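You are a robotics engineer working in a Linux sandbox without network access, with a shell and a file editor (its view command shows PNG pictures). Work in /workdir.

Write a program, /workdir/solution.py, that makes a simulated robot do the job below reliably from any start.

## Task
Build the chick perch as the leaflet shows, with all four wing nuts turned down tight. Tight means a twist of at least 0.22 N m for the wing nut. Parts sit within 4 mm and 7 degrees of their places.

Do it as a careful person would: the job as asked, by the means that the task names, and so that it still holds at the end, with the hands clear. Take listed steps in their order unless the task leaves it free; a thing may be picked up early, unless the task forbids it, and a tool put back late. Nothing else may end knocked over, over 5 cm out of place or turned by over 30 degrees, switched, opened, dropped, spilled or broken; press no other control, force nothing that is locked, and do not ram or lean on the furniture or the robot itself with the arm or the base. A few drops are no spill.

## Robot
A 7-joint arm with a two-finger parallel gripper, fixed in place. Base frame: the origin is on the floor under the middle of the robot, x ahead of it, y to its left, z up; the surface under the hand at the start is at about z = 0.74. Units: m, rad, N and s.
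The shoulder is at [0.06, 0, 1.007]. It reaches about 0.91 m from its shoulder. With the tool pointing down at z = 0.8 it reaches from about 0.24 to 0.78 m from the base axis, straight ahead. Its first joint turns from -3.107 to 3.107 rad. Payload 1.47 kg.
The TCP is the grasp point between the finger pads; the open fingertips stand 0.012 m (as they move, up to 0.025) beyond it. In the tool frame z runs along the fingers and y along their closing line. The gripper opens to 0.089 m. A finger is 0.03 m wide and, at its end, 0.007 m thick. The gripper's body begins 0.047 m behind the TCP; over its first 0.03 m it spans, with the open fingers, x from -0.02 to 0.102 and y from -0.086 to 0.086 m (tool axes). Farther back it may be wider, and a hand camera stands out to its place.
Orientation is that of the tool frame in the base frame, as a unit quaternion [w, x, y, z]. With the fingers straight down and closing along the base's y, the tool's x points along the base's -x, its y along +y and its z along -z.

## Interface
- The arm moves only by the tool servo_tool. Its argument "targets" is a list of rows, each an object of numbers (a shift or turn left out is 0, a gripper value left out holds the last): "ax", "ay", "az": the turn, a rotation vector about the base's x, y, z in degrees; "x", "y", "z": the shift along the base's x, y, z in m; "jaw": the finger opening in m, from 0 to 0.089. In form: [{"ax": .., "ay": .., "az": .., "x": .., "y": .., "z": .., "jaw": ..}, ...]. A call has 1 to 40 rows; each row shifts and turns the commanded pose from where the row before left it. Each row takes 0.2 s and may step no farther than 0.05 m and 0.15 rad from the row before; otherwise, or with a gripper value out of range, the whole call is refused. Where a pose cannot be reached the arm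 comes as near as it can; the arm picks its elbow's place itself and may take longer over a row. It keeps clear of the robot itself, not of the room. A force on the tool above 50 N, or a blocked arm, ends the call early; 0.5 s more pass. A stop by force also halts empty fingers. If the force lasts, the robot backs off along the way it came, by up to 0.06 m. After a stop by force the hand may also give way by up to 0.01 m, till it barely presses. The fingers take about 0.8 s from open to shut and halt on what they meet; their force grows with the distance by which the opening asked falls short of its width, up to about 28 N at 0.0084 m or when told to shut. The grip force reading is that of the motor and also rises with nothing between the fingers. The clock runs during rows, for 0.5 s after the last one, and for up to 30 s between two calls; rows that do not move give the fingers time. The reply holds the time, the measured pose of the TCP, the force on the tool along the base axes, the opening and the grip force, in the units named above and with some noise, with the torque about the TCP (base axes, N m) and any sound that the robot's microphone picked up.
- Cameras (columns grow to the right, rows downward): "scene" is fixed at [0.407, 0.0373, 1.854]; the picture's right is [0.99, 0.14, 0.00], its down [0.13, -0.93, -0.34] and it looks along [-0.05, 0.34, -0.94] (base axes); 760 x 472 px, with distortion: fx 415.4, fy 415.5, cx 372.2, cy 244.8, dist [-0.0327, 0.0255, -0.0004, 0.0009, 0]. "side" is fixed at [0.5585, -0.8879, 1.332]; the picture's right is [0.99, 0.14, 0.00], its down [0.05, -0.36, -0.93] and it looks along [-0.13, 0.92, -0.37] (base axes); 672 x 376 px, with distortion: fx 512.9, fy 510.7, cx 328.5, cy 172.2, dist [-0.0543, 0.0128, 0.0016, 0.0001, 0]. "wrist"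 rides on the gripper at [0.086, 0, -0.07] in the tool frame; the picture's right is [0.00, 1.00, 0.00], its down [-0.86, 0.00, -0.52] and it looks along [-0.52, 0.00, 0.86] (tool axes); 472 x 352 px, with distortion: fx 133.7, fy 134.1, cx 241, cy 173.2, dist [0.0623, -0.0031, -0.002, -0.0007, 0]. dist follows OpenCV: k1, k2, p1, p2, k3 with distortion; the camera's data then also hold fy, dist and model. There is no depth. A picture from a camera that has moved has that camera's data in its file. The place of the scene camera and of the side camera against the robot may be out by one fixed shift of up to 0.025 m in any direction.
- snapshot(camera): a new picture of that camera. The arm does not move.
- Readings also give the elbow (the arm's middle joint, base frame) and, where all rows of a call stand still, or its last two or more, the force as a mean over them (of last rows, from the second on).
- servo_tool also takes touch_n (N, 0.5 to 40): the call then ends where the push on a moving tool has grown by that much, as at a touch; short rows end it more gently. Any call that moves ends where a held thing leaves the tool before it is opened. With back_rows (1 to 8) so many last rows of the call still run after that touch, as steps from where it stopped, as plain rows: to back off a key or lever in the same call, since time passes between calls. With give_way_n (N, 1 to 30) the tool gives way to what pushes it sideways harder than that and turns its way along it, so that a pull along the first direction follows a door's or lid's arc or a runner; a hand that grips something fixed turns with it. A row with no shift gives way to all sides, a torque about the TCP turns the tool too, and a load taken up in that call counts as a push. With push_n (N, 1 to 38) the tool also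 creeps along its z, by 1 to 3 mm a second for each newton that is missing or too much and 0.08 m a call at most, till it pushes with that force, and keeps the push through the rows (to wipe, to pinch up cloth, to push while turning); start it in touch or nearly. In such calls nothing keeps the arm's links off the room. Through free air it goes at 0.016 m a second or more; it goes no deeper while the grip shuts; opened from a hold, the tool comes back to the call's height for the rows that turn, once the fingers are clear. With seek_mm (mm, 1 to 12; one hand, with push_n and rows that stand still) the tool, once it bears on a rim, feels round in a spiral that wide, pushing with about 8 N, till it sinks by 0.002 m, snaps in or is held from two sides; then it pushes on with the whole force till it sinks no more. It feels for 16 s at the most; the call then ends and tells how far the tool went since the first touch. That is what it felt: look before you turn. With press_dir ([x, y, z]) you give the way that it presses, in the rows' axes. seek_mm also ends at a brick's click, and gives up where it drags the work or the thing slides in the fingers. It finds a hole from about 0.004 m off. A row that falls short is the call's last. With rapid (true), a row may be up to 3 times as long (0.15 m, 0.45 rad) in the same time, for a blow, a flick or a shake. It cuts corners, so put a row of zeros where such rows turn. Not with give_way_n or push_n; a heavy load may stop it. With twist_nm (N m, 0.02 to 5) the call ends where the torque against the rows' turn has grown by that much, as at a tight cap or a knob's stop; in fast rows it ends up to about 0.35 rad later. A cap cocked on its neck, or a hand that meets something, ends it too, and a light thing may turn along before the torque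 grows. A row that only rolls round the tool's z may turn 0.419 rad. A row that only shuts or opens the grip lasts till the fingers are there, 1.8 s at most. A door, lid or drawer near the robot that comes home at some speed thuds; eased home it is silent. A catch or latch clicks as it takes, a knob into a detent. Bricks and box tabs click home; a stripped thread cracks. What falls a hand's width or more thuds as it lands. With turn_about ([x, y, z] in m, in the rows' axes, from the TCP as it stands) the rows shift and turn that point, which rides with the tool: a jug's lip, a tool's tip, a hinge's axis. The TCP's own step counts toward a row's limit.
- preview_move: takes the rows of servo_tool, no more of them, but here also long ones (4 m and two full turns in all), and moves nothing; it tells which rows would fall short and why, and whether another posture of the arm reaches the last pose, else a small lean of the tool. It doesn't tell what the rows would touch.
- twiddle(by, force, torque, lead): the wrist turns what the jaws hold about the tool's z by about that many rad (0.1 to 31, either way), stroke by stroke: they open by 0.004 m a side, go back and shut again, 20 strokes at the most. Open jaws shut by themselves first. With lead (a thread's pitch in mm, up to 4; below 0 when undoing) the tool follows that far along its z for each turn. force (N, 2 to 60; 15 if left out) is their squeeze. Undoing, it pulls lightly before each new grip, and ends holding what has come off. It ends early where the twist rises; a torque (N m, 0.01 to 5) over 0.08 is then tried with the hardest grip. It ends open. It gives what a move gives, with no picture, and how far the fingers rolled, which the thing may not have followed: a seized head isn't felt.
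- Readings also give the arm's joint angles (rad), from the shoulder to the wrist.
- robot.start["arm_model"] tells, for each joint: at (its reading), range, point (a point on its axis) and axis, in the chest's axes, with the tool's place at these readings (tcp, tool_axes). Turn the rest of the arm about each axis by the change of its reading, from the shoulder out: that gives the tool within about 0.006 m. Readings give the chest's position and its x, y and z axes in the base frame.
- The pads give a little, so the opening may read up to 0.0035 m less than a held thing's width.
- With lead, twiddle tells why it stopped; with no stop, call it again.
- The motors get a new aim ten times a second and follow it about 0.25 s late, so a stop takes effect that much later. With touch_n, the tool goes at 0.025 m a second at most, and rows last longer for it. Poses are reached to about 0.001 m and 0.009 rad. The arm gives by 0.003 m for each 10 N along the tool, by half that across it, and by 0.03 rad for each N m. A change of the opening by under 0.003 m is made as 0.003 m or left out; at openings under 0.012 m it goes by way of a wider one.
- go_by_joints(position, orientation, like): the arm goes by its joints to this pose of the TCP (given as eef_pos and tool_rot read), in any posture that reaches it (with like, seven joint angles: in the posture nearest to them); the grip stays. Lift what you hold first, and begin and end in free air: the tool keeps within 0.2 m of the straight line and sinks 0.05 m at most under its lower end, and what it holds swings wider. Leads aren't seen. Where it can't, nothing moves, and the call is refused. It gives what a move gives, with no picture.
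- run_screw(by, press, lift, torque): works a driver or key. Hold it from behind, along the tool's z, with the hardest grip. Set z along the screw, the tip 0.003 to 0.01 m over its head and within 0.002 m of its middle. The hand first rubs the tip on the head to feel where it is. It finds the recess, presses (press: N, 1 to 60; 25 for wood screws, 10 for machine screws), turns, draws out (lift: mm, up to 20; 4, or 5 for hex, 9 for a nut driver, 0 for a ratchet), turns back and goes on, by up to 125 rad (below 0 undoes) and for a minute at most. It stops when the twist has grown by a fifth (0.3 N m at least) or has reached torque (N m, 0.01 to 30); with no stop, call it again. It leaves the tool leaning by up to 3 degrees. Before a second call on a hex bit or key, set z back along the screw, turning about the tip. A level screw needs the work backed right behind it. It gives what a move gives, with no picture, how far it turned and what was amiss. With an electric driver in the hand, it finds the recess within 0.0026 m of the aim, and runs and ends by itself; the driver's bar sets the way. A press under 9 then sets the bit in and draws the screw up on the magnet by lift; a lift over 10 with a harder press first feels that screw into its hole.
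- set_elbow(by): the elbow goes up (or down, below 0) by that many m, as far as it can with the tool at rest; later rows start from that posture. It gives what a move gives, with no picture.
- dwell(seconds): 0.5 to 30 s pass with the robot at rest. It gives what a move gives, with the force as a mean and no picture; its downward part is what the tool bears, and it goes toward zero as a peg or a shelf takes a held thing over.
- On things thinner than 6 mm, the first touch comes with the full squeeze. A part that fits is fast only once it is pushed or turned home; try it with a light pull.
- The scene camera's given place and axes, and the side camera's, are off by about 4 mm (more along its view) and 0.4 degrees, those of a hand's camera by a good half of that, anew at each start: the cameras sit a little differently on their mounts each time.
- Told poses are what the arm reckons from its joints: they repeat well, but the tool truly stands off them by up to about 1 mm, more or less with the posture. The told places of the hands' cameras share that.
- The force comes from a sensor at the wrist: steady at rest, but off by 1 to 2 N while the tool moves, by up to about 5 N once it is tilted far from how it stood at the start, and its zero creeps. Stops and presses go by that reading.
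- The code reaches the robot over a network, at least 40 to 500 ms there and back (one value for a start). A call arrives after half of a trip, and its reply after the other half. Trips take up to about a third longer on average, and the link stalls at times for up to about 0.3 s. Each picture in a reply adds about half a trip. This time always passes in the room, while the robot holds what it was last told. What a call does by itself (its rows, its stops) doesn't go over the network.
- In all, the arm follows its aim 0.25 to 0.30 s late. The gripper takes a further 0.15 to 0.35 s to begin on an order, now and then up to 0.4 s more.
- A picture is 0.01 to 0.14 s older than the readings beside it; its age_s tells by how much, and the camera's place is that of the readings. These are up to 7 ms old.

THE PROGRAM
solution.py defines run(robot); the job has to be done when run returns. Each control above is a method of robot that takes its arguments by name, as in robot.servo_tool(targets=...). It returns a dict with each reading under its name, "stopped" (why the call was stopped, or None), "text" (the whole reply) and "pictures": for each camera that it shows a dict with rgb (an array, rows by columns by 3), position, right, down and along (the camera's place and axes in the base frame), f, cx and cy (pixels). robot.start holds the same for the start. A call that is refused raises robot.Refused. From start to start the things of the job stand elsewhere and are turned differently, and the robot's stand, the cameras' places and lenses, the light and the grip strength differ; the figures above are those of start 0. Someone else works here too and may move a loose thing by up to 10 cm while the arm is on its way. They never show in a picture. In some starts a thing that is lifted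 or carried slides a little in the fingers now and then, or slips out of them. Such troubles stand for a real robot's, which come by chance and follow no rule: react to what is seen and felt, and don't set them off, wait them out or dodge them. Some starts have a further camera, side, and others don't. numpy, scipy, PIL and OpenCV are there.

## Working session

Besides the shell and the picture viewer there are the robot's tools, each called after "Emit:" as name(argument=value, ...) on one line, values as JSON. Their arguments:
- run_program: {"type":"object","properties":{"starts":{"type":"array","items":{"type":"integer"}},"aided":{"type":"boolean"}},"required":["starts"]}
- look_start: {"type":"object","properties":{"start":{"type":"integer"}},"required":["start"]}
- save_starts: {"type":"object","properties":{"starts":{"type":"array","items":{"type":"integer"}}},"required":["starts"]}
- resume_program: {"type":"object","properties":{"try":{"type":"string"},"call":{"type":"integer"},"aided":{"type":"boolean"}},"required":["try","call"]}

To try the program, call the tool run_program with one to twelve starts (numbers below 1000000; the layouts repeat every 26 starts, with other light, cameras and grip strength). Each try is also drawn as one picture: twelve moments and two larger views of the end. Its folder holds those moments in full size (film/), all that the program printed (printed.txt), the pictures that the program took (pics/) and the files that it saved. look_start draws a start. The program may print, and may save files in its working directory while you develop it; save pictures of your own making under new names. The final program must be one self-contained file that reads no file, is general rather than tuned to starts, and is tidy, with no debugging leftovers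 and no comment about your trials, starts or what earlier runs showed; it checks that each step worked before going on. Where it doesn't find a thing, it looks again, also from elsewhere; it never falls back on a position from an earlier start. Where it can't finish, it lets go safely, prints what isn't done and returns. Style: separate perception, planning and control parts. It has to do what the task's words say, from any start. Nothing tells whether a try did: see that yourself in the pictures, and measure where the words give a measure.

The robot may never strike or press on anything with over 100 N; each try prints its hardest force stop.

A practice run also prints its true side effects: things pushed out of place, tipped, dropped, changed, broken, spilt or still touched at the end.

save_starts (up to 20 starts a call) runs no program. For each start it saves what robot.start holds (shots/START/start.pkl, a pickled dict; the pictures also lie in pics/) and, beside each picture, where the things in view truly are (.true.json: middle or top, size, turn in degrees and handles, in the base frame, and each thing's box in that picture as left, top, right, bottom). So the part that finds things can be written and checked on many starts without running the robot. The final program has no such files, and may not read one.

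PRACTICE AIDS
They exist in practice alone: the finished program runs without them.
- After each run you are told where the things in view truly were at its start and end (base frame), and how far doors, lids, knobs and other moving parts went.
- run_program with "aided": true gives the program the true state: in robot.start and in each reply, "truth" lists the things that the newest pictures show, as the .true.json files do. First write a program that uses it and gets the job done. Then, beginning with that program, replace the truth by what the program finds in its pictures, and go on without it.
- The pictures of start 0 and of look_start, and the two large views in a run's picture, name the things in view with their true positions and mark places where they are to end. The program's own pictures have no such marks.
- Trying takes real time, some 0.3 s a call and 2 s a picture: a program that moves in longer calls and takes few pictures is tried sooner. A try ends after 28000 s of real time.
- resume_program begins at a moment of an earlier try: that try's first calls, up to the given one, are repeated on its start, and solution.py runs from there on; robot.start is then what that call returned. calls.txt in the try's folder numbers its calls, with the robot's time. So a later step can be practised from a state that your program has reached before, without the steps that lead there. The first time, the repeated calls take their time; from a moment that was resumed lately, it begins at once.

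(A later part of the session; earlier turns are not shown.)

```bash
cd /workdir/dev; cat src/c_perception.py
```

```text
# ======================================================================================
# Perception
# ======================================================================================

Sighting = namedtuple("Sighting", "pose score")
LEAST_MATCH = 0.2                       # the share of its outline that a thing must show


def best_of(sightings):
    return max(sightings, key=lambda sighting: sighting.score)


def ramp(values, zero, one):
    return np.clip((values - zero) / (one - zero), 0, 1)


def sample(image, pixels, how=cv2.INTER_LINEAR):
    pixels = pixels.astype(np.float32)
    return cv2.remap(image, pixels[..., 0], pixels[..., 1], how, borderMode=cv2.BORDER_CONSTANT)


class View:
    """One picture of the hand's camera; mount corrects the camera's told place."""

    BODY_ROW = 268                      # below this row the gripper's body fills the picture

    def __init__(self, picture, tool, gap, mount):
        self.image = cv2.GaussianBlur(np.asarray(picture["rgb"], np.float32), (0, 0), 0.6)
        self.focal = np.array([picture["f"], picture["fy"]])
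        self.centre = np.array([picture["cx"], picture["cy"]])
        self.dist = np.array(picture["dist"], float)
        axes = np.stack([picture["right"], picture["down"], picture["along"]], 1)
        self.told = shift(*picture["position"])
        self.told[:3, :3] = Rotation.from_matrix(axes).as_matrix()
        self.camera = self.told @ mount
        self.tool, self.gap = tool, gap
        self.free = self.beside_hand(gap)
        self.colour, self.cues = self.read_colours()

    def project(self, points, camera=None):
        camera = self.camera if camera is None else camera
        local = (points - place_of(camera)) @ camera[:3, :3]
        x, y = (local[..., axis] / np.maximum(local[..., 2], 1e-3) for axis in (0, 1))
        k1, k2, p1, p2 = self.dist[:4]
        square = np.minimum(x * x + y * y, 6)
        gain = 1 + k1 * square + k2 * square ** 2
        return np.stack([x * gain + 2 * p1 * x * y + p2 * (square + 2 * x * x),
                         y * gain + 2 * p2 * x * y + p1 * (square + 2 * y * y)], -1) * self.focal + self.centre

    def rays(self):
        """The direction in which each pixel looks."""
        pixels = np.indices(self.free.shape)[::-1].reshape(2, -1).T
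        flat = cv2.undistortPoints(((pixels - self.centre) / self.focal)[:, None], np.eye(3), self.dist)[:, 0]
        rays = np.c_[flat, np.ones(len(flat))] @ self.camera[:3, :3].T
        return rays / norm(rays, axis=1, keepdims=True)

    def beside_hand(self, gap):
        """1 where the picture shows the room and 0 where it shows the hand."""
        hand = np.zeros(self.image.shape[:2], np.uint8)
        for solid in finger_solids(gap):
            corners = self.project(apply(self.tool, skin(solid, 0.02)))
            cv2.fillConvexPoly(hand, cv2.convexHull(np.round(corners).astype(np.int32)), 1)
        hand[self.BODY_ROW:], hand[:3], hand[:, :3], hand[:, -3:] = 1, 1, 1, 1
        return 1 - cv2.dilate(hand, np.ones((5, 5), np.uint8))

    def beside(self, things):
        """1 where the picture shows neither the hand nor any of the things."""
        free = self.free.copy()
        for thing in things:
            for points in thing.shape.skins:
                local = apply(inv(self.camera) @ thing.pose, points)
                local = local[norm(local[:, :2], axis=1) < 2.4 * local[:, 2]]
                if len(local):
                    corners = np.round(self.project(apply(self.camera, local))).astype(np.int32)
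                    cv2.fillConvexPoly(free, cv2.convexHull(corners), 0)
        return free

    def read_colours(self):
        """Each pixel's redness, blueness and lightness against the cloth, and how much it looks like each material."""
        log = np.log(self.image + 4)
        colour = np.dstack([log[..., 0] - log[..., 1], log[..., 2] - log[..., 1], log[..., 1]])
        green = (colour[..., 0] < -0.1) & (colour[..., 1] < -0.08) & (self.image[..., 1] > 20) & (self.free > 0)
        cloth = np.median(colour[green if green.any() else self.free > 0], 0)
        red, blue, light = np.moveaxis(colour - cloth, 2, 0)
        warm = red + 0.75 * (cloth[0] + 0.35)           # the same for a paler or a deeper green
        ruddy = warm - 0.3 * light
        vivid = np.clip(1 - 1.35 * (cloth[0] + 0.33) - 0.33 * (cloth[2] - 4.2), 0.55, 1)      # less if washed out
        red = red / vivid
        around = cv2.medianBlur(np.uint8(40 * log[..., 1]), 21) / 40
        gleam = ramp(log[..., 1] - around, 0.25, 0.5) * ramp(blue, 0.1, 0.25)
        cues = {"cloth": ramp(red, 0.3, 0.12) * ramp(blue, 0.5, 0.35) * (1 - gleam),
                "paper": ramp(light, 0.1, 0.4) * ramp(red, 0.1, 0.25) * ramp(blue - warm, -0.35, -0.15),
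                "pale": ramp(red, 0.2, 0.35) * ramp(ruddy, 0.7, 0.5) * ramp(light, -0.2, 0.3),
                "stain": ramp(ruddy, 0.5, 0.75) * ramp(warm, 0.4, 0.55),
                "red": ramp(ruddy, 0.9, 1.3),
                "yellow": ramp(blue / vivid, -0.45, -0.8) * ramp(light, -0.1, 0.3) * ramp(red, 0.2, 0.35),
                "shine": ramp(red + light, 0.0, 1.2) * ramp(warm - 0.5 * blue, 0.5, 0.3)}
        return colour - cloth, {name: np.round(255 * cue).astype(np.uint8) for name, cue in cues.items()}

    def find_edges(self, points, tangents, reach):
        """For points on a model's edges: the picture's edge within reach pixels, its normal and its contrast."""
        pixels = self.project(points)
        along = self.project(points + 1e-4 * tangents) - pixels
        along /= norm(along, axis=1, keepdims=True) + 1e-12
        across = along[:, ::-1] * [-1, 1]
        offsets = np.arange(-reach - 1.5, reach + 1.51, 0.5)
        lines = pixels[:, None] + offsets[:, None] * across[:, None]
        profile = sum(sample(self.image, lines + side * along[:, None], cv2.INTER_CUBIC) for side in (-0.7, 0.7)) / 2
        change = profile[:, 2:] - profile[:, :-2]
        slope, offsets = norm(change, axis=2), offsets[1:-1]
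        peaks = (slope[:, 1:-1] >= slope[:, :-2]) & (slope[:, 1:-1] >= slope[:, 2:])
        best = np.argmax(peaks * slope[:, 1:-1] * np.exp(-0.5 * (offsets[1:-1] / reach) ** 2), 1) + 1
        rows = np.arange(len(points))
        before, top, after = (slope[rows, best + step] for step in (-1, 0, 1))
        found = offsets[best] + np.clip(0.25 * (after - before) / np.maximum(2 * top - before - after, 1e-6), -1, 1)
        found += 0.15 * np.sign(change[rows, best].sum(1))          # blur spreads the brighter side
        contrast = top * peaks[rows, best - 1] / (norm(profile[rows, best + 1], axis=1) + 60)
        return pixels + found[:, None] * across, across, contrast


def from_above(views, cue, height, xs, ys, things=(), slant=1.8):
    """A cue mapped onto a level plane, and where it was seen: the hand and the things given hide it.

    Each spot is taken from the views that look most steeply down on it.
    """
    total, weights = np.zeros((2, len(ys), len(xs)), np.float32)
    for view in views:
        eye = place_of(view.camera) - height * UP
        columns, rows = (np.flatnonzero(abs(axis - at) < slant * eye[2]) for axis, at in ((xs, eye[0]), (ys, eye[1])))
        if len(columns) and len(rows):
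            x, y = np.meshgrid(xs[columns], ys[rows])
            pixels = view.project(np.dstack([x, y, 0 * x + height]))
            square = (x - eye[0]) ** 2 + (y - eye[1]) ** 2 + eye[2] ** 2
            weight = sample(view.beside(things), pixels, cv2.INTER_NEAREST) * (eye[2] ** 2 / square) ** 6 / square
            total[np.ix_(rows, columns)] += weight * sample(view.cues[cue], pixels) / 255
            weights[np.ix_(rows, columns)] += weight
    return total / np.maximum(weights, 1e-9), np.float32(weights > 0)


def spot(shape, views, middle, span, things=(), foot=TABLE, cell=0.002, most=1):
    """The places within span of middle that look most like a standing shape, the likeliest first."""
    margin = int((shape.radius + 0.018) / cell)
    steps = np.arange(-int(span / cell) - margin, int(span / cell) + margin + 1) * cell
    xs, ys = middle[0] + steps, middle[1] + steps
    maps = {(height, cue): from_above(views, cue.split()[-1], foot + height, xs, ys, things)
            for height, cue, _ in shape.patches}
    x, y = np.meshgrid(*[np.arange(-margin, margin + 1) * cell] * 2)
    best, yaws = np.zeros((2, len(steps) - 2 * margin, len(steps) - 2 * margin))
    for yaw in np.arange(0, max(shape.period, 1e-6), np.clip(2.5 * cell / shape.radius, 2 * DEG, 12 * DEG)):
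        along, across = x * np.cos(yaw) + y * np.sin(yaw), y * np.cos(yaw) - x * np.sin(yaw)
        score = 1
        for patch in shape.patches:
            region = patch.region(along, across).astype(np.float32)
            cue, seen = (cv2.matchTemplate(layer, region / region.sum(), cv2.TM_CCORR) for layer in maps[patch[:2]])
            share = cue / np.maximum(seen, 0.6)
            score = score * (1 - share - 0.3 * ramp(seen, 0.5, 0) if patch.cue.startswith("no ") else share).clip(0)
        yaws[score > best] = yaw
        best = np.maximum(best, score)
    sightings = []
    smooth = cv2.GaussianBlur(best, (0, 0), 1.5)
    rows, columns = np.nonzero(smooth == ndimage.maximum_filter(smooth, int(0.015 / cell) | 1))
    for index in np.argsort(-smooth[rows, columns])[:most]:
        row, column = rows[index], columns[index]
        pose = standing(xs[column + margin], ys[row + margin], yaws[row, column], foot)
        sightings.append(Sighting(pose, best[max(row - 1, 0):row + 2, max(column - 1, 0):column + 2].max()))
    return sightings


def cast(solid, start, way):
    """How many times way rays go from start till they enter a solid (infinite if never), and across which axis."""
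    way = np.where(abs(way) < 1e-9, 1e-9, way)
    near, far = (solid.middle - solid.half - start) / way, (solid.middle + solid.half - start) / way
    enter, leave = np.minimum(near, far), np.maximum(near, far)
    if solid.round:
        offset, square = (start - solid.middle)[..., :2], (way[:, :2] ** 2).sum(1)
        closest = -(offset * way[:, :2]).sum(1) / square
        miss = ((offset + closest[:, None] * way[:, :2]) ** 2).sum(1)
        half = np.sqrt(np.maximum(solid.half[0] ** 2 - miss, 0) / square)
        enter[:, :2], leave[:, :2] = (closest - half)[:, None], (closest + half)[:, None]
    entry = enter.max(1).clip(0)
    return np.where(entry < leave.min(1), entry, np.inf), enter.argmax(1)


def hidden(points, eye, things):
    """Which of the points cannot be seen from eye for the things in between."""
    covered = np.zeros(len(points), bool)
    for shape, pose in things:
        start = apply(inv(pose), points)
        for solid in shape.solids:
            covered |= cast(solid, start, apply(inv(pose), eye) - start)[0] < 1
    return covered


def match_edges(shape, pose, view, others, reach):
    """The shape's edge points that show in a view, with the picture's edges next to them."""
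    eye = place_of(view.camera)
    outline = shape.outline(apply(inv(pose), eye))
    points = apply(pose, outline[:, :3])
    tangents, outward = outline[:, 3:6] @ pose[:3, :3].T, outline[:, 6:] @ pose[:3, :3].T
    seen = (sample(view.free, view.project(points)[None], cv2.INTER_NEAREST)[0] > 0) & (points[:, 2] > TABLE + 0.005)
    seen &= ((points - eye) @ view.camera[:3, 2] > 0.03) & (norm((points - eye)[:, :2], axis=1) < 0.26)
    seen[seen] = ~hidden((points + 0.001 * outward)[seen], eye, [(shape, pose), *others])
    return (points[seen], *view.find_edges(points[seen], tangents[seen], reach)) if seen.any() else None


def bare_share(thing, view, things):
    """How much of a thing's place shows the bare cloth in a view, and how much of the place is in sight."""
    eye, points = place_of(view.camera), apply(thing.pose, thing.shape.core)
    pixels = view.project(points)[None]
    seen = (sample(view.free, pixels, cv2.INTER_NEAREST)[0] > 0) & ((points - eye) @ view.camera[:3, 2] > 0.03)
    seen &= ~hidden(points, eye, nearby(thing.shape, thing.pose, things))
    return (sample(view.cues["cloth"], pixels)[0] * seen).sum() / 255 / max(seen.sum(), 1), seen.mean()


def shows(thing, view, things):
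    """Whether a view bears out that a thing is at its pose: it covers the cloth there, and has edges."""
    bare, seen = bare_share(thing, view, things)
    edges = fit(thing.shape, thing.pose, [view], things, [0.0005] * 6, (2,)).score
    return seen < 0.2 or (bare < 0.2 or thing.shape is NUT) and edges > LEAST_MATCH


def nearby(shape, pose, things):
    return [(thing.shape, thing.pose) for thing in things
            if norm((thing.place - place_of(pose))[:2]) < thing.shape.radius + shape.radius + 0.1]


def fit(shape, pose, views, things, spread, reaches=(4, 3, 2, 1.5), pivot=None, calibrate=False):
    """Moves a pose until the shape's edges lie on the pictures' edges.

    spread is how far the pose may be out, as three shifts and three turns about pivot (by default its own frame).
    Gives a Sighting, whose score is the share of the outline that was matched.
    With calibrate, the camera's mount is fitted too and the views are corrected.
    """
    pivot = pose if pivot is None else pivot
    others = nearby(shape, pose, things)
    spread = np.array([*spread, *([0.004] * 3 + [0.01] * 3 if calibrate else [])]) + 1e-7
    values, score = np.zeros(len(spread)), 0.0

    def motion(trial):
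        return pivot @ nudge(trial[:6]) @ inv(pivot)

    def misses(trial, view, points, edges, normals):
        camera = view.told @ nudge(trial[6:]) if calibrate else view.camera
        return ((view.project(apply(motion(trial), points), camera) - edges) * normals).sum(1)

    for reach in reaches:
        rows = []
        for view in views:
            match = match_edges(shape, motion(values) @ pose, view, others, reach)
            if match:
                seen = (view, apply(inv(motion(values)), match[0]), match[1], match[2])
                miss = misses(values, *seen)
                slopes = [(misses(values + step, *seen) - miss) / 1e-6 for step in 1e-6 * np.eye(len(values))]
                rows.append(np.stack([miss, match[3], *slopes], 1))
        if not rows:
            return Sighting(pose, 0.0)
        rows = np.vstack(rows)
        miss, strength, slopes = rows[:, 0], np.clip(rows[:, 1] / 0.12, 0, 1) ** 2, rows[:, 2:]
        step = np.zeros(len(values))
        for _ in range(6):
            weights = strength / (1 + ((miss + slopes @ step) / (0.35 * reach)) ** 2) ** 2
            step = -np.linalg.solve(slopes.T @ (slopes * weights[:, None]) + np.diag(spread ** -2),
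                                    slopes.T @ (weights * miss) + values / spread ** 2)
        values += step
        score = np.mean(strength * (abs(miss + slopes @ step) < 0.7))
        if calibrate:
            for view in views:
                view.camera = view.told @ nudge(values[6:])
    return Sighting(motion(values) @ pose, score)


def colour_change(colours, reference):
    return ramp(norm((colours - reference) * [1, 0.7, 0.45], axis=-1), 0.08, 0.25)


def slid(pose, views, span=0.02, cell=0.0002):
    """A rail's pose, moved along itself to where its holes show best; its long edges tell nothing of that."""
    steps, window = (np.arange(-round(size / cell), round(size / cell) + 1) * cell for size in (span + 0.01, 0.01))
    odd = np.zeros(len(steps))
    for view, hole in product(views, (-HOLE_Y, HOLE_Y)):
        x, y = np.meshgrid(hole + steps, [0, -0.0015, 0.0015, -0.008, 0.008, -0.011, 0.011])
        pixels = view.project(apply(pose, np.dstack([x, y, 0 * x + RAIL_Z])))
        colours, seen = sample(view.colour, pixels), sample(view.free, pixels, cv2.INTER_NEAREST).min(0)
        detail = norm(np.gradient(pixels[0], axis=0), axis=1) / cell / 1000
        odd += seen * detail.clip(0, 2) * colour_change(colours[:3], colours[3:].mean(0)).mean(0)
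    scores = np.convolve(odd, np.clip((RAIL_HOLE - abs(window)) / 0.001, -1, 1), "valid") * cell
    alongs = np.linspace(-span, span, len(scores))
    return pose @ shift(alongs[np.argmax(scores - 0.03 * abs(alongs))])


PLAIN = (BASE, HOLDER, PALE_RAIL, STAINED_RAIL)         # things with large faces of one colour
UNSURE = 0.35                                           # how odd a spot counts that cannot be judged
# The cue that a shape shows above some height, and the share of it that stands out; a nut mirrors what it stands on.
MARKS = {PEG: ("stain", PEG_HEAD, 1), NUT: ("shine", 0, 0.6), CUP: ("red", STUB, 1), STAINED_RAIL: ("stain", 0, 1),
         MIRROR: ("yellow", 0.086, 1), SPACER: ("pale", 0, 1), PALE_RAIL: ("pale", 0, 1)}


class Clues:
    """What a view shows that the known things do not account for."""

    def __init__(self, view, things, within_table):
        self.view, self.within_table = view, within_table
        depth, faces = self.foresee(things)
        odd = 1 - view.cues["cloth"] / 255
        for face in np.unique(faces[faces > 1]):
            colours = view.colour[faces == face]
            odd[faces == face] = np.maximum(colour_change(colours, np.median(colours, 0)), UNSURE)
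        known = (ndimage.minimum_filter(faces, 3) == ndimage.maximum_filter(faces, 3)) & (faces > 0)
        log = np.log(view.image + 25)
        across, down = (cv2.Sobel(log, cv2.CV_32F, *order, scale=1 / 8) for order in ((1, 0), (0, 1)))
        slopes = np.dstack([(across ** 2 - down ** 2).sum(2), 2 * (across * down).sum(2)])      # at twice their angle
        size = norm(slopes, axis=2, keepdims=True) + 1e-9
        slopes = cv2.GaussianBlur(slopes / size * ramp(np.sqrt(size), 0.02, 0.16), (0, 0), 0.7)
        self.layers = np.dstack([depth, np.where(known, odd, UNSURE), slopes]).astype(np.float32)

    def foresee(self, things):
        """For each pixel how far off the known things are, and the number of the plain face it shows (cloth: 1)."""
        eye, rays = place_of(self.view.camera), self.view.rays()
        depth = (TABLE - eye[2]) / np.minimum(rays[:, 2], -0.01)
        faces = np.where(self.within_table(eye + depth[:, None] * rays) > 0.008, 1, 0)
        for index, thing in enumerate(things):
            into, size = inv(thing.pose), np.hypot(thing.shape.radius, thing.shape.height / 2)
            near = np.flatnonzero(norm(np.cross(rays, thing.middle - eye), axis=1) < size)
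            for solid in thing.shape.solids:
                entry, axis = cast(solid, apply(into, eye), rays[near] @ into[:3, :3].T)
                first = entry < depth[near]
                depth[near[first]] = entry[first]
                faces[near[first]] = (2 + 3 * index + axis[first]) * (thing.shape in PLAIN)
        return (layer.reshape(self.view.free.shape) * self.view.free for layer in (depth, faces))

    def at(self, points):
        """For rows of points: their pixels, whether they are in sight, how odd they look and the slopes there."""
        pixels = self.view.project(points)
        layers = sample(self.layers, pixels)
        seen = norm(points - place_of(self.view.camera), axis=-1) < np.minimum(layers[..., 0] + 0.004, 0.38)
        return pixels, seen, layers[..., 1], layers[..., 2:]


def evenly(rows, count):
    return rows[np.linspace(0, len(rows) - 1, count).astype(int)]


@lru_cache(maxsize=None)
def aspects(shape, count=400):
    """Directions all round a shape, and for each the points and tangents of the edges that show from there."""
    heights, angles = np.linspace(-1, 1, count + 2)[1:-1], np.pi * (3 - 5 ** 0.5) * np.arange(count)
    directions = np.c_[np.sqrt(1 - heights ** 2)[:, None] * np.c_[np.cos(angles), np.sin(angles)], heights]
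    table = []
    for eye in shape.middle + directions * (0.14 + shape.radius):
        edges = shape.outline(eye)
        edges = edges[~hidden(edges[:, :3] + 0.001 * edges[:, 6:], eye, [(shape, np.eye(4))])]
        table.append(evenly(edges, 56)[:, :6] - np.r_[shape.middle, 0, 0, 0])
    return directions, np.array(table, np.float32)


def likeness(shape, turns, middles, clues, edges=True):
    """How well the clues bear out each of many poses, given as rotation matrices and the places of the middle."""
    cue, lowest, cover = MARKS[shape]
    back = turns.transpose(0, 2, 1)
    core, marks = (evenly(points - shape.middle, count) @ back + middles[:, None]
                   for points, count in ((shape.core, 29), (shape.skin[shape.skin[:, 2] > lowest], 13)))
    directions, table = aspects(shape)
    sums, counts = np.zeros((2, 3, len(turns)))
    for clue in clues:
        pixels, seen, _, _ = clue.at(marks)
        tests = [clue.at(core)[1:3], (seen, sample(clue.view.cues[cue], pixels) / 255)]
        if edges:
            towards = ((place_of(clue.view.camera) - middles)[:, None] @ turns)[:, 0]
            outline = table[np.argmax(towards @ directions.T, 1)]
            points = outline[..., :3] @ back + middles[:, None]
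            pixels, seen, _, slopes = clue.at(points)
            x, y = np.moveaxis(clue.view.project(points + 0.001 * outline[..., 3:] @ back) - pixels, -1, 0)
            across = slopes[..., 0] * (y * y - x * x) - slopes[..., 1] * 2 * x * y
            tests.append((seen, across / (x * x + y * y + 1e-9)))
        for index, (seen, values) in enumerate(tests):
            sums[index] += (seen * values).mean(1)
            counts[index] += seen.mean(1)
    odd, colour, edge = sums / (counts + 0.5)
    on_table = ramp(clues[0].within_table(middles), 0, 0.03) * (norm((middles - SHOULDER)[:, :2], axis=1) < FULL_REACH)
    return ramp(odd, 0, cover) ** 2 * ramp(colour, -0.04, 0.2) * (edge + 0.1) * on_table


def guesses(shape, clues, relief, middle, span, count, random):
    """Random poses where the clues look odd: turns, middles, and whether each may lie askew."""
    steps = np.arange(-span, span, 0.003)
    spots = np.dstack([*np.meshgrid(middle[0] + steps, middle[1] + steps), np.zeros([len(steps)] * 2)])
    spots[..., 2] = relief.lack(spots) + 0.006
    pixels, seen, odd, _ = map(np.array, zip(*(clue.at(spots) for clue in clues)))
    colour = np.array([sample(clue.view.cues[MARKS[shape][0]], at) for clue, at in zip(clues, pixels)]) / 255
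    odd, colour = (cv2.GaussianBlur((seen * layer).sum(0) / (seen.sum(0) + 0.5), (0, 0), blur)
                   for layer, blur in ((odd, 0.8), (colour, 4)))
    odds = (odd ** 4 * ramp(colour, 0, 0.05)).ravel() + 1e-12
    middles = spots.reshape(-1, 3)[random.choice(len(odds), count, p=odds / odds.sum())]
    askew = random.random(count) < 0.4
    leans = np.where(askew & (random.random(count) < 0.5), np.arccos(random.uniform(-1, 1, count)),
                     random.choice(shape.leans, count))
    yaws, spins = random.uniform(0, 2 * np.pi, (2, count))
    spins *= (askew | (shape.period == 0)) & (shape.radius < 0.1)
    return Rotation.from_euler("ZXZ", np.c_[yaws, leans, spins]).as_matrix(), middles, askew


def search(shape, clues, things, middle, span, count=12000):
    """The pose near middle, lying any way on the table or on the things, that the clues bear out best.

    Random guesses are bettered step by step.
    """
    random, relief = np.random.default_rng(int(clues[0].view.image.sum())), Relief(things)
    skin = shape.skin[::len(shape.skin) // 120 + 1] - shape.middle
    levers = np.array([norm(np.delete(skin, axis, 1), axis=1).max() for axis in range(3)])

    def rated(turns, middles, askew, edges=True):
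        """Lays the poses onto what is under them, and scores them."""
        middles[:, 2] += relief.lack(skin @ turns.transpose(0, 2, 1) * [0.85, 0.85, 1] + middles[:, None]).max(1)
        return likeness(shape, turns, middles, clues, edges) * np.where(askew, 0.88, 1)

    turns, middles, askew = guesses(shape, clues, relief, middle, span, count, random)
    keep = np.argsort(-rated(turns, middles, askew, edges=False))[:count // 3]
    turns, middles, askew = turns[keep], middles[keep], askew[keep]
    scores = rated(turns, middles, askew)
    for pace, alive in zip(np.geomspace(0.006, 0.0007, 80), np.geomspace(count / 12, 40, 80).astype(int)):
        keep = np.argsort(-scores)[:alive]
        turns, middles, askew, scores = turns[keep], middles[keep], askew[keep], scores[keep]
        noise = random.normal(0, pace, (alive, 7)) * random.random((alive, 7))
        own = Rotation.from_rotvec(noise[:, :3] / levers * np.c_[askew, askew, askew | (shape.period == 0)])
        new_turns = Rotation.from_rotvec(noise[:, 3:4] / levers.max() * UP).as_matrix() @ turns @ own.as_matrix()
        new_middles = middles + np.c_[noise[:, 4:6], np.zeros(alive)] + turns[..., 0] * noise[:, 6:] * levers[1] / 0.04
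        new_scores = rated(new_turns, new_middles, askew)
        better = new_scores > scores
        turns[better], middles[better], scores[better] = new_turns[better], new_middles[better], new_scores[better]
    best = np.argmax(scores)
    pose = shift(*middles[best])
    pose[:3, :3] = turns[best]
    return Sighting(pose @ shift(*-shape.middle), scores[best])
```

```bash
cd /workdir/dev; cat src/d_scene.py src/f_control.py
```

```text
LEAST_SCORE = {BASE: 0.55, LEAFLET: 0.3, PALE_RAIL: 0.6, STAINED_RAIL: 0.4, SPACER: 0.45, PEG: 0.35, NUT: 0.12,
               CUP: 0.4, MIRROR: 0.3, HOLDER: 0.12}
CLOSE_SCORE = 0.3                       # the least for a part that stands upright and is seen from close by
KIT = {PALE_RAIL: 1, STAINED_RAIL: 2, MIRROR: 1, CUP: 1, SPACER: 6, PEG: 2, NUT: 4}


def cell_for(shape):
    """A map's cell that suits the size of a shape's features."""
    return {BASE: 0.005, LEAFLET: 0.007, NUT: 0.0015}.get(shape, 0.003 if shape in (*RAILS, HOLDER) else 0.002)


def feet_of(shape):
    """The heights at which a loose part may stand: on the table and, for some, in the holder."""
    return (TABLE, TABLE + SOCKET_Z) if shape in SOCKETS else (TABLE,)


def is_upright(shape, pose):
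    return lean_of(pose) * max(shape.radius, shape.height) < 0.002


def plainest(shape, pose):
    """Of the poses in which a thing looks the same, the one that is simplest to plan with."""
    pose = pose @ shift(*shape.middle)
    (x, y, z), away = place_of(pose), away_at(place_of(pose))
    if shape in (SPACER, *RAILS) and pose[:3, 2] @ (UP - 0.2 * away) < 0:
        pose = pose @ turn(x=np.pi)
    if is_upright(shape, pose):
        pose = standing(x, y, yaw_of(pose), z)
    elif shape.period == 0:
        level = np.cross(UP, pose[:3, 2] - 0.001 * away)
        pose = standing(x, y, np.arctan2(level[1], level[0]), z) @ turn(x=lean_of(pose))
    return pose @ shift(*-shape.middle)


def refitted(shape, pose, views, things, spread, **options):
    """A fit, after which a rail that lies flat is put right along itself."""
    pose, score = fit(shape, pose, views, things, spread, **options)
    return Sighting(slid(pose, views) if shape in RAILS and lean_of(pose) < 0.5 else pose, score)


def refined(shape, pose, views, things):
    """A sighting of a thing at rest, fitted to the views from a first guess."""
    twist = min(0.15, 0.004 / shape.radius)
    if is_upright(shape, pose):
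        return refitted(shape, pose, views, things, (0.004, 0.004, 0.0005, 0, 0, twist * (shape.period > 0)))
    return refitted(shape, pose, views, things, (0.003, 0.003, 0.0007, 0.03, 0.03, twist),
                    pivot=shift(*apply(pose, shape.middle)))


def refined_in_hand(shape, pose, view, things, slide):
    """The pose of a held thing, which may have slid so far down the pads or, if it is long, swung in them."""
    pads = view.tool @ shift(z=fingertip(view.gap) - 0.008)
    pads[:3, 2] = way_out(view.tool)
    pads[:3, 0] = np.cross(pads[:3, 1], pads[:3, 2])
    spread = {**dict.fromkeys(RAILS, (0.001, 0.0004, slide, 0.005, 0.03, 0.005)),
              PEG: (0.0005, 0.0002, slide, 0.04, 0.06, 0),
              MIRROR: (0.0005, 0.0002, slide, 0, 0.015, 0)}.get(shape, (0.0005, 0.0002, slide, 0, 0, 0))
    return refitted(shape, pose, [view], things, spread, reaches=(5, 3, 2, 1.5), pivot=pads).pose


class Scene:
    """What is known of the table and the things on it."""

    def __init__(self):
        self.things = [Thing(ROBOT_FOOT, standing(*SHOULDER[:2]))]
        self.table = None
        self.base = None

    @classmethod
    def from_overview(cls, views):
        """The table, the base and the leaflet, as far as views from high above show them."""
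        scene = cls()
        scene.trace_table(views)
        for shape in (BASE, LEAFLET):
            for pose, _ in scene.sightings(shape, views, scene.middle, 0.7, scene.things):
                scene.add(shape, pose)
        scene.base = next((thing for thing in scene.things if thing.shape is BASE), None)
        if scene.base:
            scene.fit_base(scene.base.pose, views)
        return scene

    @property
    def complete(self):
        return {BASE, LEAFLET} <= {thing.shape for thing in self.things}

    @property
    def built(self):
        return [thing for thing in self.things if thing.shape in KIT and not thing.loose]

    def add(self, shape, pose, loose=False):
        self.things.append(Thing(shape, pose, loose))
        return self.things[-1]

    def without(self, *left_out):
        return [thing for thing in self.things if thing not in left_out]

    def known(self, *left_out):
        return [thing for thing in self.without(*left_out) if not thing.lost]

    def loose(self, shape):
        return [thing for thing in self.things if thing.loose and thing.shape is shape]

    def within_table(self, points):
        """How far points lie inside the table's outline."""
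        frame, half = self.table
        return (half - abs(apply(inv(frame), points)[..., :2])).min(-1)

    @property
    def middle(self):
        return place_of(self.table[0])

    def trace_table(self, views):
        """The table is the least rectangle round the largest stretch of cloth, taken across what lies on it."""
        steps = np.arange(-1.1, 1.1, 0.008)
        cloth = ndimage.binary_opening(from_above(views, "cloth", TABLE, steps, steps)[0] > 0.5, iterations=2)
        labels, _ = ndimage.label(ndimage.binary_dilation(cloth, iterations=8))
        rows, columns = np.nonzero(cloth & (labels == np.argmax(np.bincount(labels.ravel(), cloth.ravel()))))
        points = np.stack([steps[columns], steps[rows]], 1)
        boxes = {yaw: np.percentile(points @ turn(z=yaw)[:2, :2], [0.4, 99.6], axis=0) for yaw in np.arange(90) * DEG}
        yaw = min(boxes, key=lambda yaw: np.ptp(boxes[yaw], axis=0).prod())
        self.table = turn(z=yaw) @ standing(*boxes[yaw].mean(0)), np.ptp(boxes[yaw], axis=0) / 2

    def move_base(self, pose):
        """Puts the base, with all that is built onto it, at a new pose."""
        motion = pose @ inv(self.base.pose)
        for thing in [self.base, *self.built]:
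            thing.pose = motion @ thing.pose

    def fit_base(self, guess, views):
        pose, score = fit(BASE, guess, views, [], (0.01, 0.01, 0, 0, 0, 0.05), (5, 4, 3, 2))
        if score > LEAST_MATCH:
            self.move_base(pose)

    def find_base(self, views):
        """Finds the base anew after it has been moved."""
        self.fit_base(spot(BASE, views, self.base.place, 0.15, cell=cell_for(BASE))[0].pose, views)

    def sightings(self, shape, views, middle, span, apart_from, foot=TABLE, most=1):
        """Poses of an upright shape that none of the given things accounts for, the likeliest first."""
        found, taken = [], list(apart_from)
        rough = (LEAFLET, ROBOT_FOOT) if shape is NUT else (LEAFLET, ROBOT_FOOT, HOLDER)
        covers = [thing for thing in taken if thing.shape not in rough]
        for pose, score in spot(shape, views, middle, span, covers, foot, cell_for(shape), most=60):
            core = apply(pose, [0, 0, 0.8 * shape.height])
            on_table = self.within_table(apply(pose, shape.core)).min() > -0.03
            if score > LEAST_SCORE[shape] and on_table and distances(core[None], taken)[0] > 0.002:
                pose, match = refined(shape, pose, views, apart_from) if shape in KIT else (pose, 1)
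                if match > LEAST_MATCH:
                    found.append(Sighting(pose, score * match))
                    taken.append(Thing(shape, pose))
            if len(found) > most + 2:
                break
        return sorted(found, key=lambda sighting: -sighting.score)[:most]

    def find_holder(self, views):
        """Finds the holder, which shows by the cup and the mirror in it and keeps both square; False if it does not."""
        guess, score = spot(HOLDER, views, self.middle, 0.7, self.things, cell=cell_for(HOLDER))[0]
        if score < LEAST_SCORE[HOLDER]:
            return False
        cup, mirror = (place_of(refined(shape, guess @ socket, views, self.things).pose)
                       for shape, socket in SOCKETS.items())
        guess = standing(*cup[:2], np.arctan2(mirror[0] - cup[0], cup[1] - mirror[1]))
        parts = [self.add(shape, guess @ socket, loose=True) for shape, socket in SOCKETS.items()]
        holder = self.add(HOLDER, fit(HOLDER, guess, views, self.things, (0.001, 0.001, 0, 0, 0, 0.03)).pose)
        for thing, place in zip(parts, (cup, mirror)):
            thing.pose = standing(*place[:2], yaw_of(holder.pose), place[2])
        return True

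    def take_stock(self, views):
        """Finds the parts of the kit that stand on the table; those that do not show count as lost."""
        for shape, count in KIT.items():
            if shape not in SOCKETS:
                for pose, _ in self.sightings(shape, views, self.middle, 0.7, self.things, most=count):
                    self.add(shape, pose, loose=True)
        for shape, count in KIT.items():
            for _ in range(count - len(self.loose(shape))):
                self.add(shape, standing(*self.middle[:2], z=TABLE - shape.height), loose=True).lose()

    def check(self, thing, view):
        """Brings a loose thing's pose up to date from a close view; if it is not there, it is lost."""
        shape, others = thing.shape, self.known(thing)
        if is_upright(shape, thing.pose):
            for pose, score in self.sightings(shape, [view], thing.place, 0.02, others, thing.place[2]):
                if score > CLOSE_SCORE:
                    twist = yaw_of(pose) - yaw_of(thing.pose)
                    twist = (twist + shape.period / 2) % shape.period - shape.period / 2 if shape.period else 0.0
                    thing.pose = shift(*place_of(pose) - thing.place) @ thing.pose @ turn(z=twist)
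                    return
        if thing.astray:
            thing.pose = refined(shape, thing.pose, [view], others).pose
        if not (thing.astray and shows(thing, view, others)):
            thing.lose()

    def gone_from(self, view):
        """The loose things near the camera at whose places a view shows nothing but the cloth."""
        gone = []
        for thing in self.known():
            if thing.loose and norm((thing.place - place_of(view.camera))[:2]) < 0.16:
                bare, seen = bare_share(thing, view, self.known(thing))
                if seen > 0.5 and bare > (0.92 if thing.shape is NUT else 0.7):
                    gone.append(thing)
        return gone

    def search(self, thing, views, point, span=0.22):
        """The best sighting of a lost thing near a point, however it may lie."""
        shape, others = thing.shape, self.known(thing)
        clues = [Clues(view, others, self.within_table) for view in views]
        under_rails = [other for other in others if other.loose or other.shape is not STAINED_RAIL]
        found = [search(shape, clues, things, point, span) for things in (others, under_rails)]
        for foot in feet_of(shape):
            for pose, _ in self.sightings(shape, views, point, span, others, foot):
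                score = likeness(shape, pose[None, :3, :3], apply(pose, shape.middle)[None], clues)[0]
                found.append(Sighting(pose, 1.2 * score))
        pose, score = best_of(found)
        return Sighting(plainest(shape, refined(shape, plainest(shape, pose), views, others).pose), score)

    def built_at(self, shape, x, y):
        """The part of a kind that is built in at a place on the base, or None."""
        place = apply(self.base.pose, [x, y, 0])
        near = (thing for thing in self.built if norm((thing.place - place)[:2]) < 0.02)
        return next((thing for thing in near if thing.shape is shape), None)

    def over_seat(self, thing, seat, height, views):
        """The best sighting of a part at its seat, or up to some height over it."""
        twists = range(0, 180, 15) if thing.shape is NUT else (0,)
        spread = (0.0015, 0.0015, 0.002, 0, 0, 0.05)
        return best_of(fit(thing.shape, shift(z=rise) @ pose, views, self.known(thing), spread)
                       for rise, pose in product(np.arange(0, height + 0.003, 0.005), spun(seat, twists)))


# ======================================================================================
# Control
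# ======================================================================================

SLACK = np.repeat([0.0006, 0.33 * DEG], 3)      # the arm stands at most this far from its commanded pose
STILL = np.zeros(6)
HIGH = 1.09                             # a height of the tool that is clear of everything


class Setback(Exception):
    """A step did not work out this time."""


class Slip(Setback):
    """What was held has left the fingers."""


class BaseMoved(Setback):
    """The base is no longer where it was seen."""


class Arm:
    """The arm, its gripper and its camera. tool is the measured pose and aim the commanded one."""

    def __init__(self, robot):
        self.robot = robot
        self.mount = np.eye(4)
        self.note(robot.start)

    def call(self, control, **arguments):
        try:
            return getattr(self.robot, control)(**arguments)
        except self.robot.Refused as refusal:
            raise Setback(f"the robot refused a move ({refusal})") from refusal

    def note(self, reply, aim=None):
        w, x, y, z = reply["tool_rot"]
        self.tool = shift(*reply["eef_pos"])
        self.tool[:3, :3] = Rotation.from_quat([x, y, z, w]).as_matrix()
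        self.aim = self.tool if aim is None else stepped(self.tool, step_between(self.tool, aim).clip(-SLACK, SLACK))
        self.gap = reply["finger_gap"]
        self.force = np.array(reply.get("mean force", reply["contact_force"]))
        self.torque = np.array(reply["wrist_torque"])
        self.joints = np.array(reply["joint angles"])
        self.stopped = bool(reply["stopped"])

    @property
    def height(self):
        return self.tool[2, 3]

    def send(self, rows, **options):
        """Runs rows, each a step or an opening of the fingers; False if something stopped them."""
        for first in range(0, len(rows), 40):
            targets, aim = [], self.aim
            for row in rows[first:first + 40]:
                if np.ndim(row):
                    targets.append(dict(zip(("x", "y", "z", "ax", "ay", "az"), np.r_[row[:3], row[3:] / DEG].tolist())))
                    aim = stepped(aim, row)
                else:
                    targets.append({"jaw": float(min(row, WIDE_OPEN))})
            self.note(self.call("servo_tool", targets=targets, **options), aim)
            if self.stopped:
                return False
        return True

    def follow(self, *legs):
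        """Goes through lists of poses, with a pause at the end of each."""
        rows, last = [], self.aim
        for poses in legs:
            for goal in poses:
                for pose in line(last, goal):
                    rows.append(step_between(last, pose))
                    last = pose
            rows += [STILL] * 2
        return self.send(rows)

    def settle(self, goal):
        """Closes what small gap is left to a goal."""
        for _ in range(2):
            step = step_between(self.aim, goal)
            if (abs(step) > SLACK / 3).any():
                self.send([*pieces(step, 0.015, 0.06), STILL])

    def feel(self, way, touch, pace=0.002):
        """Moves straight along way until the push has grown by touch; False if it did."""
        return self.send(pieces(np.r_[way, 0, 0, 0], pace), touch_n=touch)

    def feel_to(self, goal, touch, pace=0.002):
        return self.feel(place_of(goal) - place_of(self.aim), touch, pace)

    def lower_to(self, height, touch, pace=0.002):
        return self.feel(min(height - self.aim[2, 3], 0) * UP, touch, pace)

    def rolling(self, angle, pace=0.4):
        """The rows that roll a downward tool, anticlockwise from above."""
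        return pieces(np.r_[0, 0, 0, angle * UP], swing=pace)

    def unwind(self):
        """Goes from a high pose to one in the posture that has the elbow up and the wrist unrolled."""
        self.send([*pieces(np.r_[max(0.0, HIGH - self.height) * UP, 0, 0, 0]), WIDE_OPEN])
        bearing = azimuth(place_of(self.tool))
        goal = from_polar([0.4, bearing, HIGH, 0, 0, 0])
        x, y, z, w = Rotation.from_matrix(goal[:3, :3]).as_quat().tolist()
        with suppress(Setback):
            self.note(self.call("go_by_joints", position=place_of(goal).tolist(), orientation=[w, x, y, z],
                                like=[float(bearing), -0.2, 0, 1.9, 0, 1.4, 0]))

    def raise_elbow(self):
        """Brings an elbow that has drifted sideways back over the arm."""
        if abs(self.joints[2]) > 0.5:
            with suppress(Setback):
                self.note(self.call("set_elbow", by=0.1), self.aim)

    def look(self):
        return View(self.call("snapshot", camera="wrist")["pictures"]["wrist"], self.tool, self.gap, self.mount)
```

```bash
cd /workdir/dev; cat src/g_job.py; cat d17.py; cat ed.py; cat build.sh
```

```text
# ======================================================================================
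# The job
# ======================================================================================

SURE, LIKELY = 0.33, 0.15               # scores of a search that end a hunt at once, and that will do at its end
BASE_MATCH = 0.45


class Worker:
    """Finds, fetches and carries parts; what it holds rides on the tool at self.grip."""

    def __init__(self, robot):
        self.arm, self.scene = Arm(robot), Scene()
        self.held, self.grip, self.width = None, None, None
        self.survey_heights = cycle((0.26, 0.32, 0.23))

    # ---------------------------------------------------------------- moving

    def outline(self):
        """Points on the hand and on what it holds, in the tool frame."""
        hand = hand_skin(round(self.arm.gap, 3))
        return np.vstack([hand, apply(self.grip, self.held.shape.skin)]) if self.held else hand

    def obstacles(self):
        return self.scene.without(self.held)

    def go(self, goal, roughly=False):
        """Takes the tool to a pose by a clear way; roughly means that as near as the arm gets will do."""
        arm = self.arm
        for _ in range(3):
            by = route(self.scene, arm.aim, goal) if self.held and self.held.shape not in RAILS else ()
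            free = arm.follow(*travel(arm.aim, goal, self.outline(), self.obstacles(), bool(self.held), by))
            self.check_hold()
            if not free or norm(arm.force) > 7:
                raise Setback("the arm has met something")
            arm.raise_elbow()
            if (abs(step_between(arm.tool, goal)) < 6 * SLACK).all():
                return
        if not roughly:
            raise Setback("the arm does not get to its goal")

    def open_to(self, opening):
        """Sets the empty fingers, after rising to where they have room for it."""
        arm = self.arm
        if abs(opening - arm.gap) > 0.003:
            sweep = np.vstack([hand_skin(round(gap, 3)) for gap in np.linspace(arm.gap, opening, 3)])
            tool = clear_above(arm.aim, sweep, self.obstacles())
            if tool[2, 3] > arm.aim[2, 3] + 0.005:
                arm.follow([tool])
            arm.send([opening])

    def withdraw(self):
        self.go(within_reach([0.38, azimuth(place_of(self.arm.tool)), HIGH, 0, 0, 0]))

    def check_hold(self):
        """Raises a setback if what was held has left the fingers, or has turned over in them."""
        arm, thing = self.arm, self.held
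        if thing is None:
            return
        thing.pose = arm.tool @ self.grip
        if arm.gap < self.width - 0.004:
            arm.send([STILL] * 3)
        if arm.gap < 0.002:
            self.held = None
            thing.pose = standing(*thing.place[:2], yaw_of(thing.pose), min(thing.place[2], TABLE + thing.shape.radius))
            thing.lose()
            raise Slip(f"the {thing.shape.name} slipped out of the fingers")
        if abs(arm.gap - self.width) > 0.004:
            self.width, thing.astray = arm.gap, True
            raise Setback(f"the {thing.shape.name} has shifted in the fingers")

    # ---------------------------------------------------------------- looking

    def look_from(self, eye):
        """A view from as near to eye as the camera gets."""
        if not self.held:
            self.open_to(WIDE_OPEN)
            if abs(self.arm.joints[2]) > 0.8:           # the upper arm has wound itself round
                self.withdraw()
                self.arm.unwind()
        tool = viewpoint(eye, self.outline(), self.obstacles())
        if tool is not None:
            self.go(tool, roughly=True)
        return self.arm.look()

    def look_about(self, point, size):
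        """Views of the table round a point, from above and from four sides, for a thing of some size."""
        bearings = azimuth(point) + np.arange(4) * np.pi / 2
        eyes = point[:2] + np.vstack([np.zeros(2), (0.1 + 0.3 * size) * np.c_[np.cos(bearings), np.sin(bearings)]])
        tops = [thing.top for thing in self.scene.built if norm((thing.place - point)[:2]) < thing.shape.radius + 0.05]
        return [self.look_from(np.r_[eye, max([TABLE + 0.19 + 0.4 * size, *np.add(tops, 0.09)])]) for eye in eyes]

    def look_round(self, radius=0.42):
        """Views of the whole table from high above."""
        bearings = np.arange(-40, 111, 30) * DEG
        views = []
        for bearing in bearings[::1 if azimuth(place_of(self.arm.tool)) < bearings.mean() else -1]:
            self.go(from_polar([radius, bearing, HIGH, 0, 0, -30 * DEG]), roughly=True)
            views.append(self.arm.look())
        return views

    def survey(self):
        """Finds the table, the base and all the parts, and learns the camera's true mount from the base."""
        arm = self.arm
        arm.unwind()
        views = []
        for radius in (0.42, 0.5, 0.35):
            views += self.look_round(radius)
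            scene = Scene.from_overview(views)
            if scene.complete:
                break
        if scene.base is None:
            raise Setback("the base is not to be seen")
        self.scene, close = scene, []
        for roll, tilt in ((-140, 0), (-70, 0), (0, 25), (70, 0), (140, 0)):
            self.go(hand_down(scene.base.place + 0.2 * UP, azimuth(scene.base.place) + roll * DEG, tilt * DEG))
            close.append(arm.look())
        close += [self.look_from(eye) for eye in survey_eyes(scene, next(self.survey_heights))]
        pose, score = fit(BASE, scene.base.pose, close, [], (0.01, 0.01, 0.001, 0, 0, 0.05), (5, 4, 3, 2, 1.5, 1.5),
                          calibrate=True)
        if score < BASE_MATCH:
            raise Setback("the base is not where it seemed to be")
        scene.move_base(pose)
        arm.mount = inv(close[0].told) @ close[0].camera
        for view in views:
            view.camera = view.told @ arm.mount
        if not scene.find_holder(views + close):
            raise Setback("the cup and the mirror are not to be seen")
        scene.take_stock(views + close)

    def hunt(self, thing, points):
        """Searches for a lost thing round one point after another."""
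        best = Sighting(None, 0.0)
        for point in points:
            for _ in range(2):
                found = self.scene.search(thing, self.look_about(point, thing.shape.radius), point)
                point, before = apply(found.pose, thing.shape.middle), point
                if found.score < 0.1 or norm((point - before)[:2]) < 0.05:
                    break
            best = best_of([best, found])
            if best.score > SURE:
                break
        if best.score < LIKELY:
            raise Setback(f"the {thing.shape.name} is not to be seen")
        thing.pose, thing.lost = best.pose, False

    def locate(self, thing):
        """Checks from close by where a loose thing and its neighbours are, hunting for any that is gone."""
        scene = self.scene
        for _ in range(3):
            if thing.lost:
                self.hunt(thing, hunting_grounds(scene, thing.middle))
            view = self.look_from(np.r_[thing.middle[:2], thing.top + 0.115 + 0.9 * thing.shape.radius])
            scene.check(thing, view)
            for other in scene.gone_from(view):
                other.lose()
                with suppress(Setback):
                    self.hunt(other, [other.middle])
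            if not thing.lost:
                return view
        raise Setback(f"the {thing.shape.name} is not where it seemed to be")

    def sight_base(self, views, about):
        """Brings the base's pose up to date, most exactly round a point."""
        scene = self.scene
        attempt = partial(fit, BASE, scene.base.pose, views, scene.known(scene.base), pivot=shift(*about))
        found = attempt((0.002, 0.002, 0.0006, 0, 0, 0.012))
        if found.score < 0.7:
            found = best_of([found, attempt((0.01, 0.01, 0.0006, 0, 0, 0.05), (12, 8, 5, 3, 2, 1.5))])
        if found.score < BASE_MATCH:
            raise BaseMoved("the base has moved")
        scene.move_base(found.pose)

    def sight_held(self, view, slide=0.003):
        """Brings the held thing's pose in the hand up to date."""
        self.check_hold()
        self.held.pose = refined_in_hand(self.held.shape, self.held.pose, view, self.scene.known(self.held), slide)
        self.grip = inv(view.tool) @ self.held.pose

    # ---------------------------------------------------------------- taking and letting go

    def take(self, thing, grasp, view):
        """Picks a thing up by a grasp that was planned from a view."""
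        arm, others = self.arm, self.scene.known(thing)
        way, lowest = way_out(grasp.tool), apply(grasp.tool, hand_skin(grasp.opening))[:, 2].min()
        way *= (thing.top + (0.024 if thing.astray else 0.008) - lowest) / way[2]
        self.open_to(grasp.opening)
        self.go(within_reach(to_polar(shift(*way) @ grasp.tool)))
        views, before = [view, arm.look()], thing.pose
        thing.pose = refined(thing.shape, before, views, others).pose
        if not shows(thing, views[-1], others):
            thing.pose = before
            thing.lose()
            raise Setback(f"the {thing.shape.name} is no longer where it was")
        goal = thing.pose @ inv(before) @ grasp.tool
        arm.settle(shift(*way * (arm.aim[2, 3] - goal[2, 3]) / way[2]) @ goal)
        if trouble := self.clasp(thing, grasp, goal):
            thing.shunned.append(grasp.tool)
            arm.send([grasp.opening])
            arm.feel(way, 8, 0.005)
            raise Setback(trouble)

    def clasp(self, thing, grasp, goal):
        """Brings the open fingers to their goal, shuts them and lifts; gives what went wrong, or None."""
        arm, name = self.arm, thing.shape.name
        if not any(arm.feel_to(goal, 4, 0.003) for _ in range(2)) and arm.height > goal[2, 3] + 0.002:
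            return f"the hand met something on its way to the {name}"
        arm.send([0.0])
        if not max(0.002, grasp.width - 0.005) < arm.gap < grasp.width + 0.003:
            return f"the fingers did not close well on the {name}"
        miss = apply(inv(arm.tool), place_of(goal))         # the pads make up for it only along their closing line
        self.held, self.width, self.grip = thing, arm.gap, shift(miss[0], 0, miss[2]) @ grasp.grip
        for _ in range(2):
            lifted = arm.feel_to(shift(z=0.025) @ goal, 8, 0.005)
            self.check_hold()
            if lifted:
                return None
        self.held = None
        return f"the {name} is stuck"

    def let_go(self):
        """Opens the fingers a little and draws them off the thing."""
        arm, thing = self.arm, self.held
        thing.pose, self.held = arm.tool @ self.grip, None
        arm.send([arm.gap + 2 * SPARES[1] + 0.001])
        rise = thing.top + 0.012 - apply(arm.tool, self.outline())[:, 2].min()
        arm.feel(np.clip(rise, 0.005, 0.06) * way_out(arm.tool), 5, 0.005)

    def hover(self, pose, point=(0, 0, 0), lift=0.0):
        """Lifts the held thing a little and sets it over a pose, most exactly at a point of it."""
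        arm = self.arm
        tool = pose @ inv(self.grip)
        tool[2, 3] = arm.aim[2, 3] + lift
        if lift:
            arm.follow([shift(z=lift) @ arm.aim], [tool])
        arm.settle(tool)
        lever = apply(self.grip, point)
        arm.settle(shift(*((tool - arm.tool)[:2, :3] @ lever)) @ tool)

    def set_down(self):
        """Leaves the held thing on a free part of the table, as upright as the grip allows."""
        arm, thing = self.arm, self.held
        for poses in resting_poses(thing.shape, free_spot(self.scene, thing)):
            seat = seating(self.grip, self.width, [shift(z=0.002) @ pose for pose in poses], self.scene.known(thing))
            if seat is not None:
                break
        else:
            raise Setback(f"there is no room to set the {thing.shape.name} down")
        seat = shift(z=-0.002) @ seat
        self.go(shift(z=0.02) @ seat @ inv(self.grip))
        self.sight_held(arm.look())
        self.hover(seat)
        arm.lower_to((seat @ inv(self.grip))[2, 3] - 0.008, 2, 0.0015)
        self.check_hold()
        self.let_go()
        thing.pose = plainest(thing.shape, seat)
        if lean_of(seat) < RIGHTING * DEG:
            thing.pose = standing(*thing.middle[:2], yaw_of(seat))
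        thing.shunned.clear()

    def drag_out(self, thing):
        """Slides a thing that the fingers cannot get round into the open."""
        arm, plan = self.arm, drag(self.scene, thing)
        thing.shunned.clear()
        if plan is None:
            thing.lose()
            raise Setback(f"the {thing.shape.name} cannot be got at")
        tool, way, pressing = plan
        self.open_to(0.0)
        self.go(way_in(tool)[0])
        if arm.feel_to(way_in(tool)[-1], 4, 0.004):
            touched = not arm.lower_to(tool[2, 3] - 0.005 * pressing, 2, 0.0015)
            if touched:
                arm.send([np.r_[(-1 if pressing else 2) * GRID * UP, 0, 0, 0]])
            arm.feel(way, 10, 0.004)
        for pose in way_in(arm.aim)[::-3]:
            arm.feel_to(pose, 8, 0.005)
        thing.pose = shift(*way) @ thing.pose
        thing.lose()

    def fetch(self, shape, seats, rise):
        """Picks up the handiest loose part of a kind; one that has fallen or is hard to get at is first put right."""
        scene = self.scene

        def effort(thing):
            grasp = direct_grasp(thing, seats, scene.known(thing), rise)
            return (10 if grasp is None else grasp.cost) - 30 * thing.astray + 7 * thing.tries

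        thing = min(scene.loose(shape), key=effort)
        thing.tries += 1
        for _ in range(5):
            view = self.locate(thing)
            if grasp := direct_grasp(thing, seats, scene.known(thing), rise):
                return self.take(thing, grasp, view)
            if grasp := rough_grasp(thing, free_spot(scene, thing), scene.known(thing)):
                self.take(thing, grasp, view)
                self.set_down()
            else:
                self.drag_out(thing)
        raise Setback(f"the {shape.name} cannot be taken squarely")

    def recover(self, setback):
        """Gets clear of the work after a setback, and leaves what is held in a safe place."""
        arm = self.arm
        with suppress(Setback):
            arm.feel(0.04 * UP, 6, 0.004)
            self.check_hold()
            if self.held:
                self.set_down()
        if thing := self.held:
            with suppress(Setback):
                arm.lower_to(TABLE, 3, 0.004)
                self.let_go()
            thing.lose()
        with suppress(Setback):
            self.withdraw()
            if not self.held:
                arm.unwind()
            if isinstance(setback, BaseMoved):
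                self.scene.find_base(self.look_round())
from vw import *
import os
out=[]
for d in sorted(glob.glob('/workdir/runs/0[23]*')):
    run=os.path.basename(d)
    if int(run[:3]) not in (26,27,28,30,33) or not os.path.exists(d+'/views.pkl'): continue
    R=recs(run); row=run
    for name,x in (('cup',FRONT_X),('mirror',REAR_X)):
        idx=[i for i in range(2,len(R)) if not R[i]['held'] and R[i-1]['held'] and R[i-1]['held'][0]==name and R[i-2]['held']]
        if not idx: continue
        i=idx[-1]; T=R[i]['things']; B=[p for n,p,l in T if n=='base'][0]; p=[p for n,p,l in T if n==name][0]
        nom=apply(B,[x,0,0]); rail=min((p for n,p,l in T if n=='stained rail'),key=lambda p:norm((place_of(p)-nom)[:2]))
        a=(B[:3,:3].T@(place_of(p)-place_of(rail)))[:2]*1e3; b=(B[:3,:3].T@(place_of(p)-nom))[:2]*1e3
        row+='  %s est[%4.1f %4.1f] nom[%4.1f %4.1f]'%(name[:3],*a,*b); out.append((run,name,R[i-2],R[i-1],R[i]))
    print(row)
pickle.dump(out,open('plugs.pkl','wb'))
def sub(f,old,new,n=1):
    p='/workdir/dev/'+(f if f.endswith('.py') else 'src/'+{'a':'a_geometry','b':'b_models','c':'c_perception','d':'d_scene','e':'e_planning','f':'f_control','g':'g_job','h':'h_steps'}[f]+'.py'); s=open(p).read()
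    if isinstance(old,tuple):
        i=s.index(old[0]); j=s.index(old[1],i+1) if old[1] else len(s); s=s[:i]+new+s[j:]
    else:
        assert s.count(old)>=1,('missing',old); assert n==0 or s.count(old)==n,('count',s.count(old),old); s=s.replace(old,new)
    open(p,'w').write(s)
#!/bin/bash
cd /workdir/dev; cat src/[a-z]_*.py > sol.py
if [ "$1" = test ]; then cat sol.py harness.py > ../solution.py; fi
if [ "$1" = final ]; then cp sol.py ../solution.py; fi
true
```

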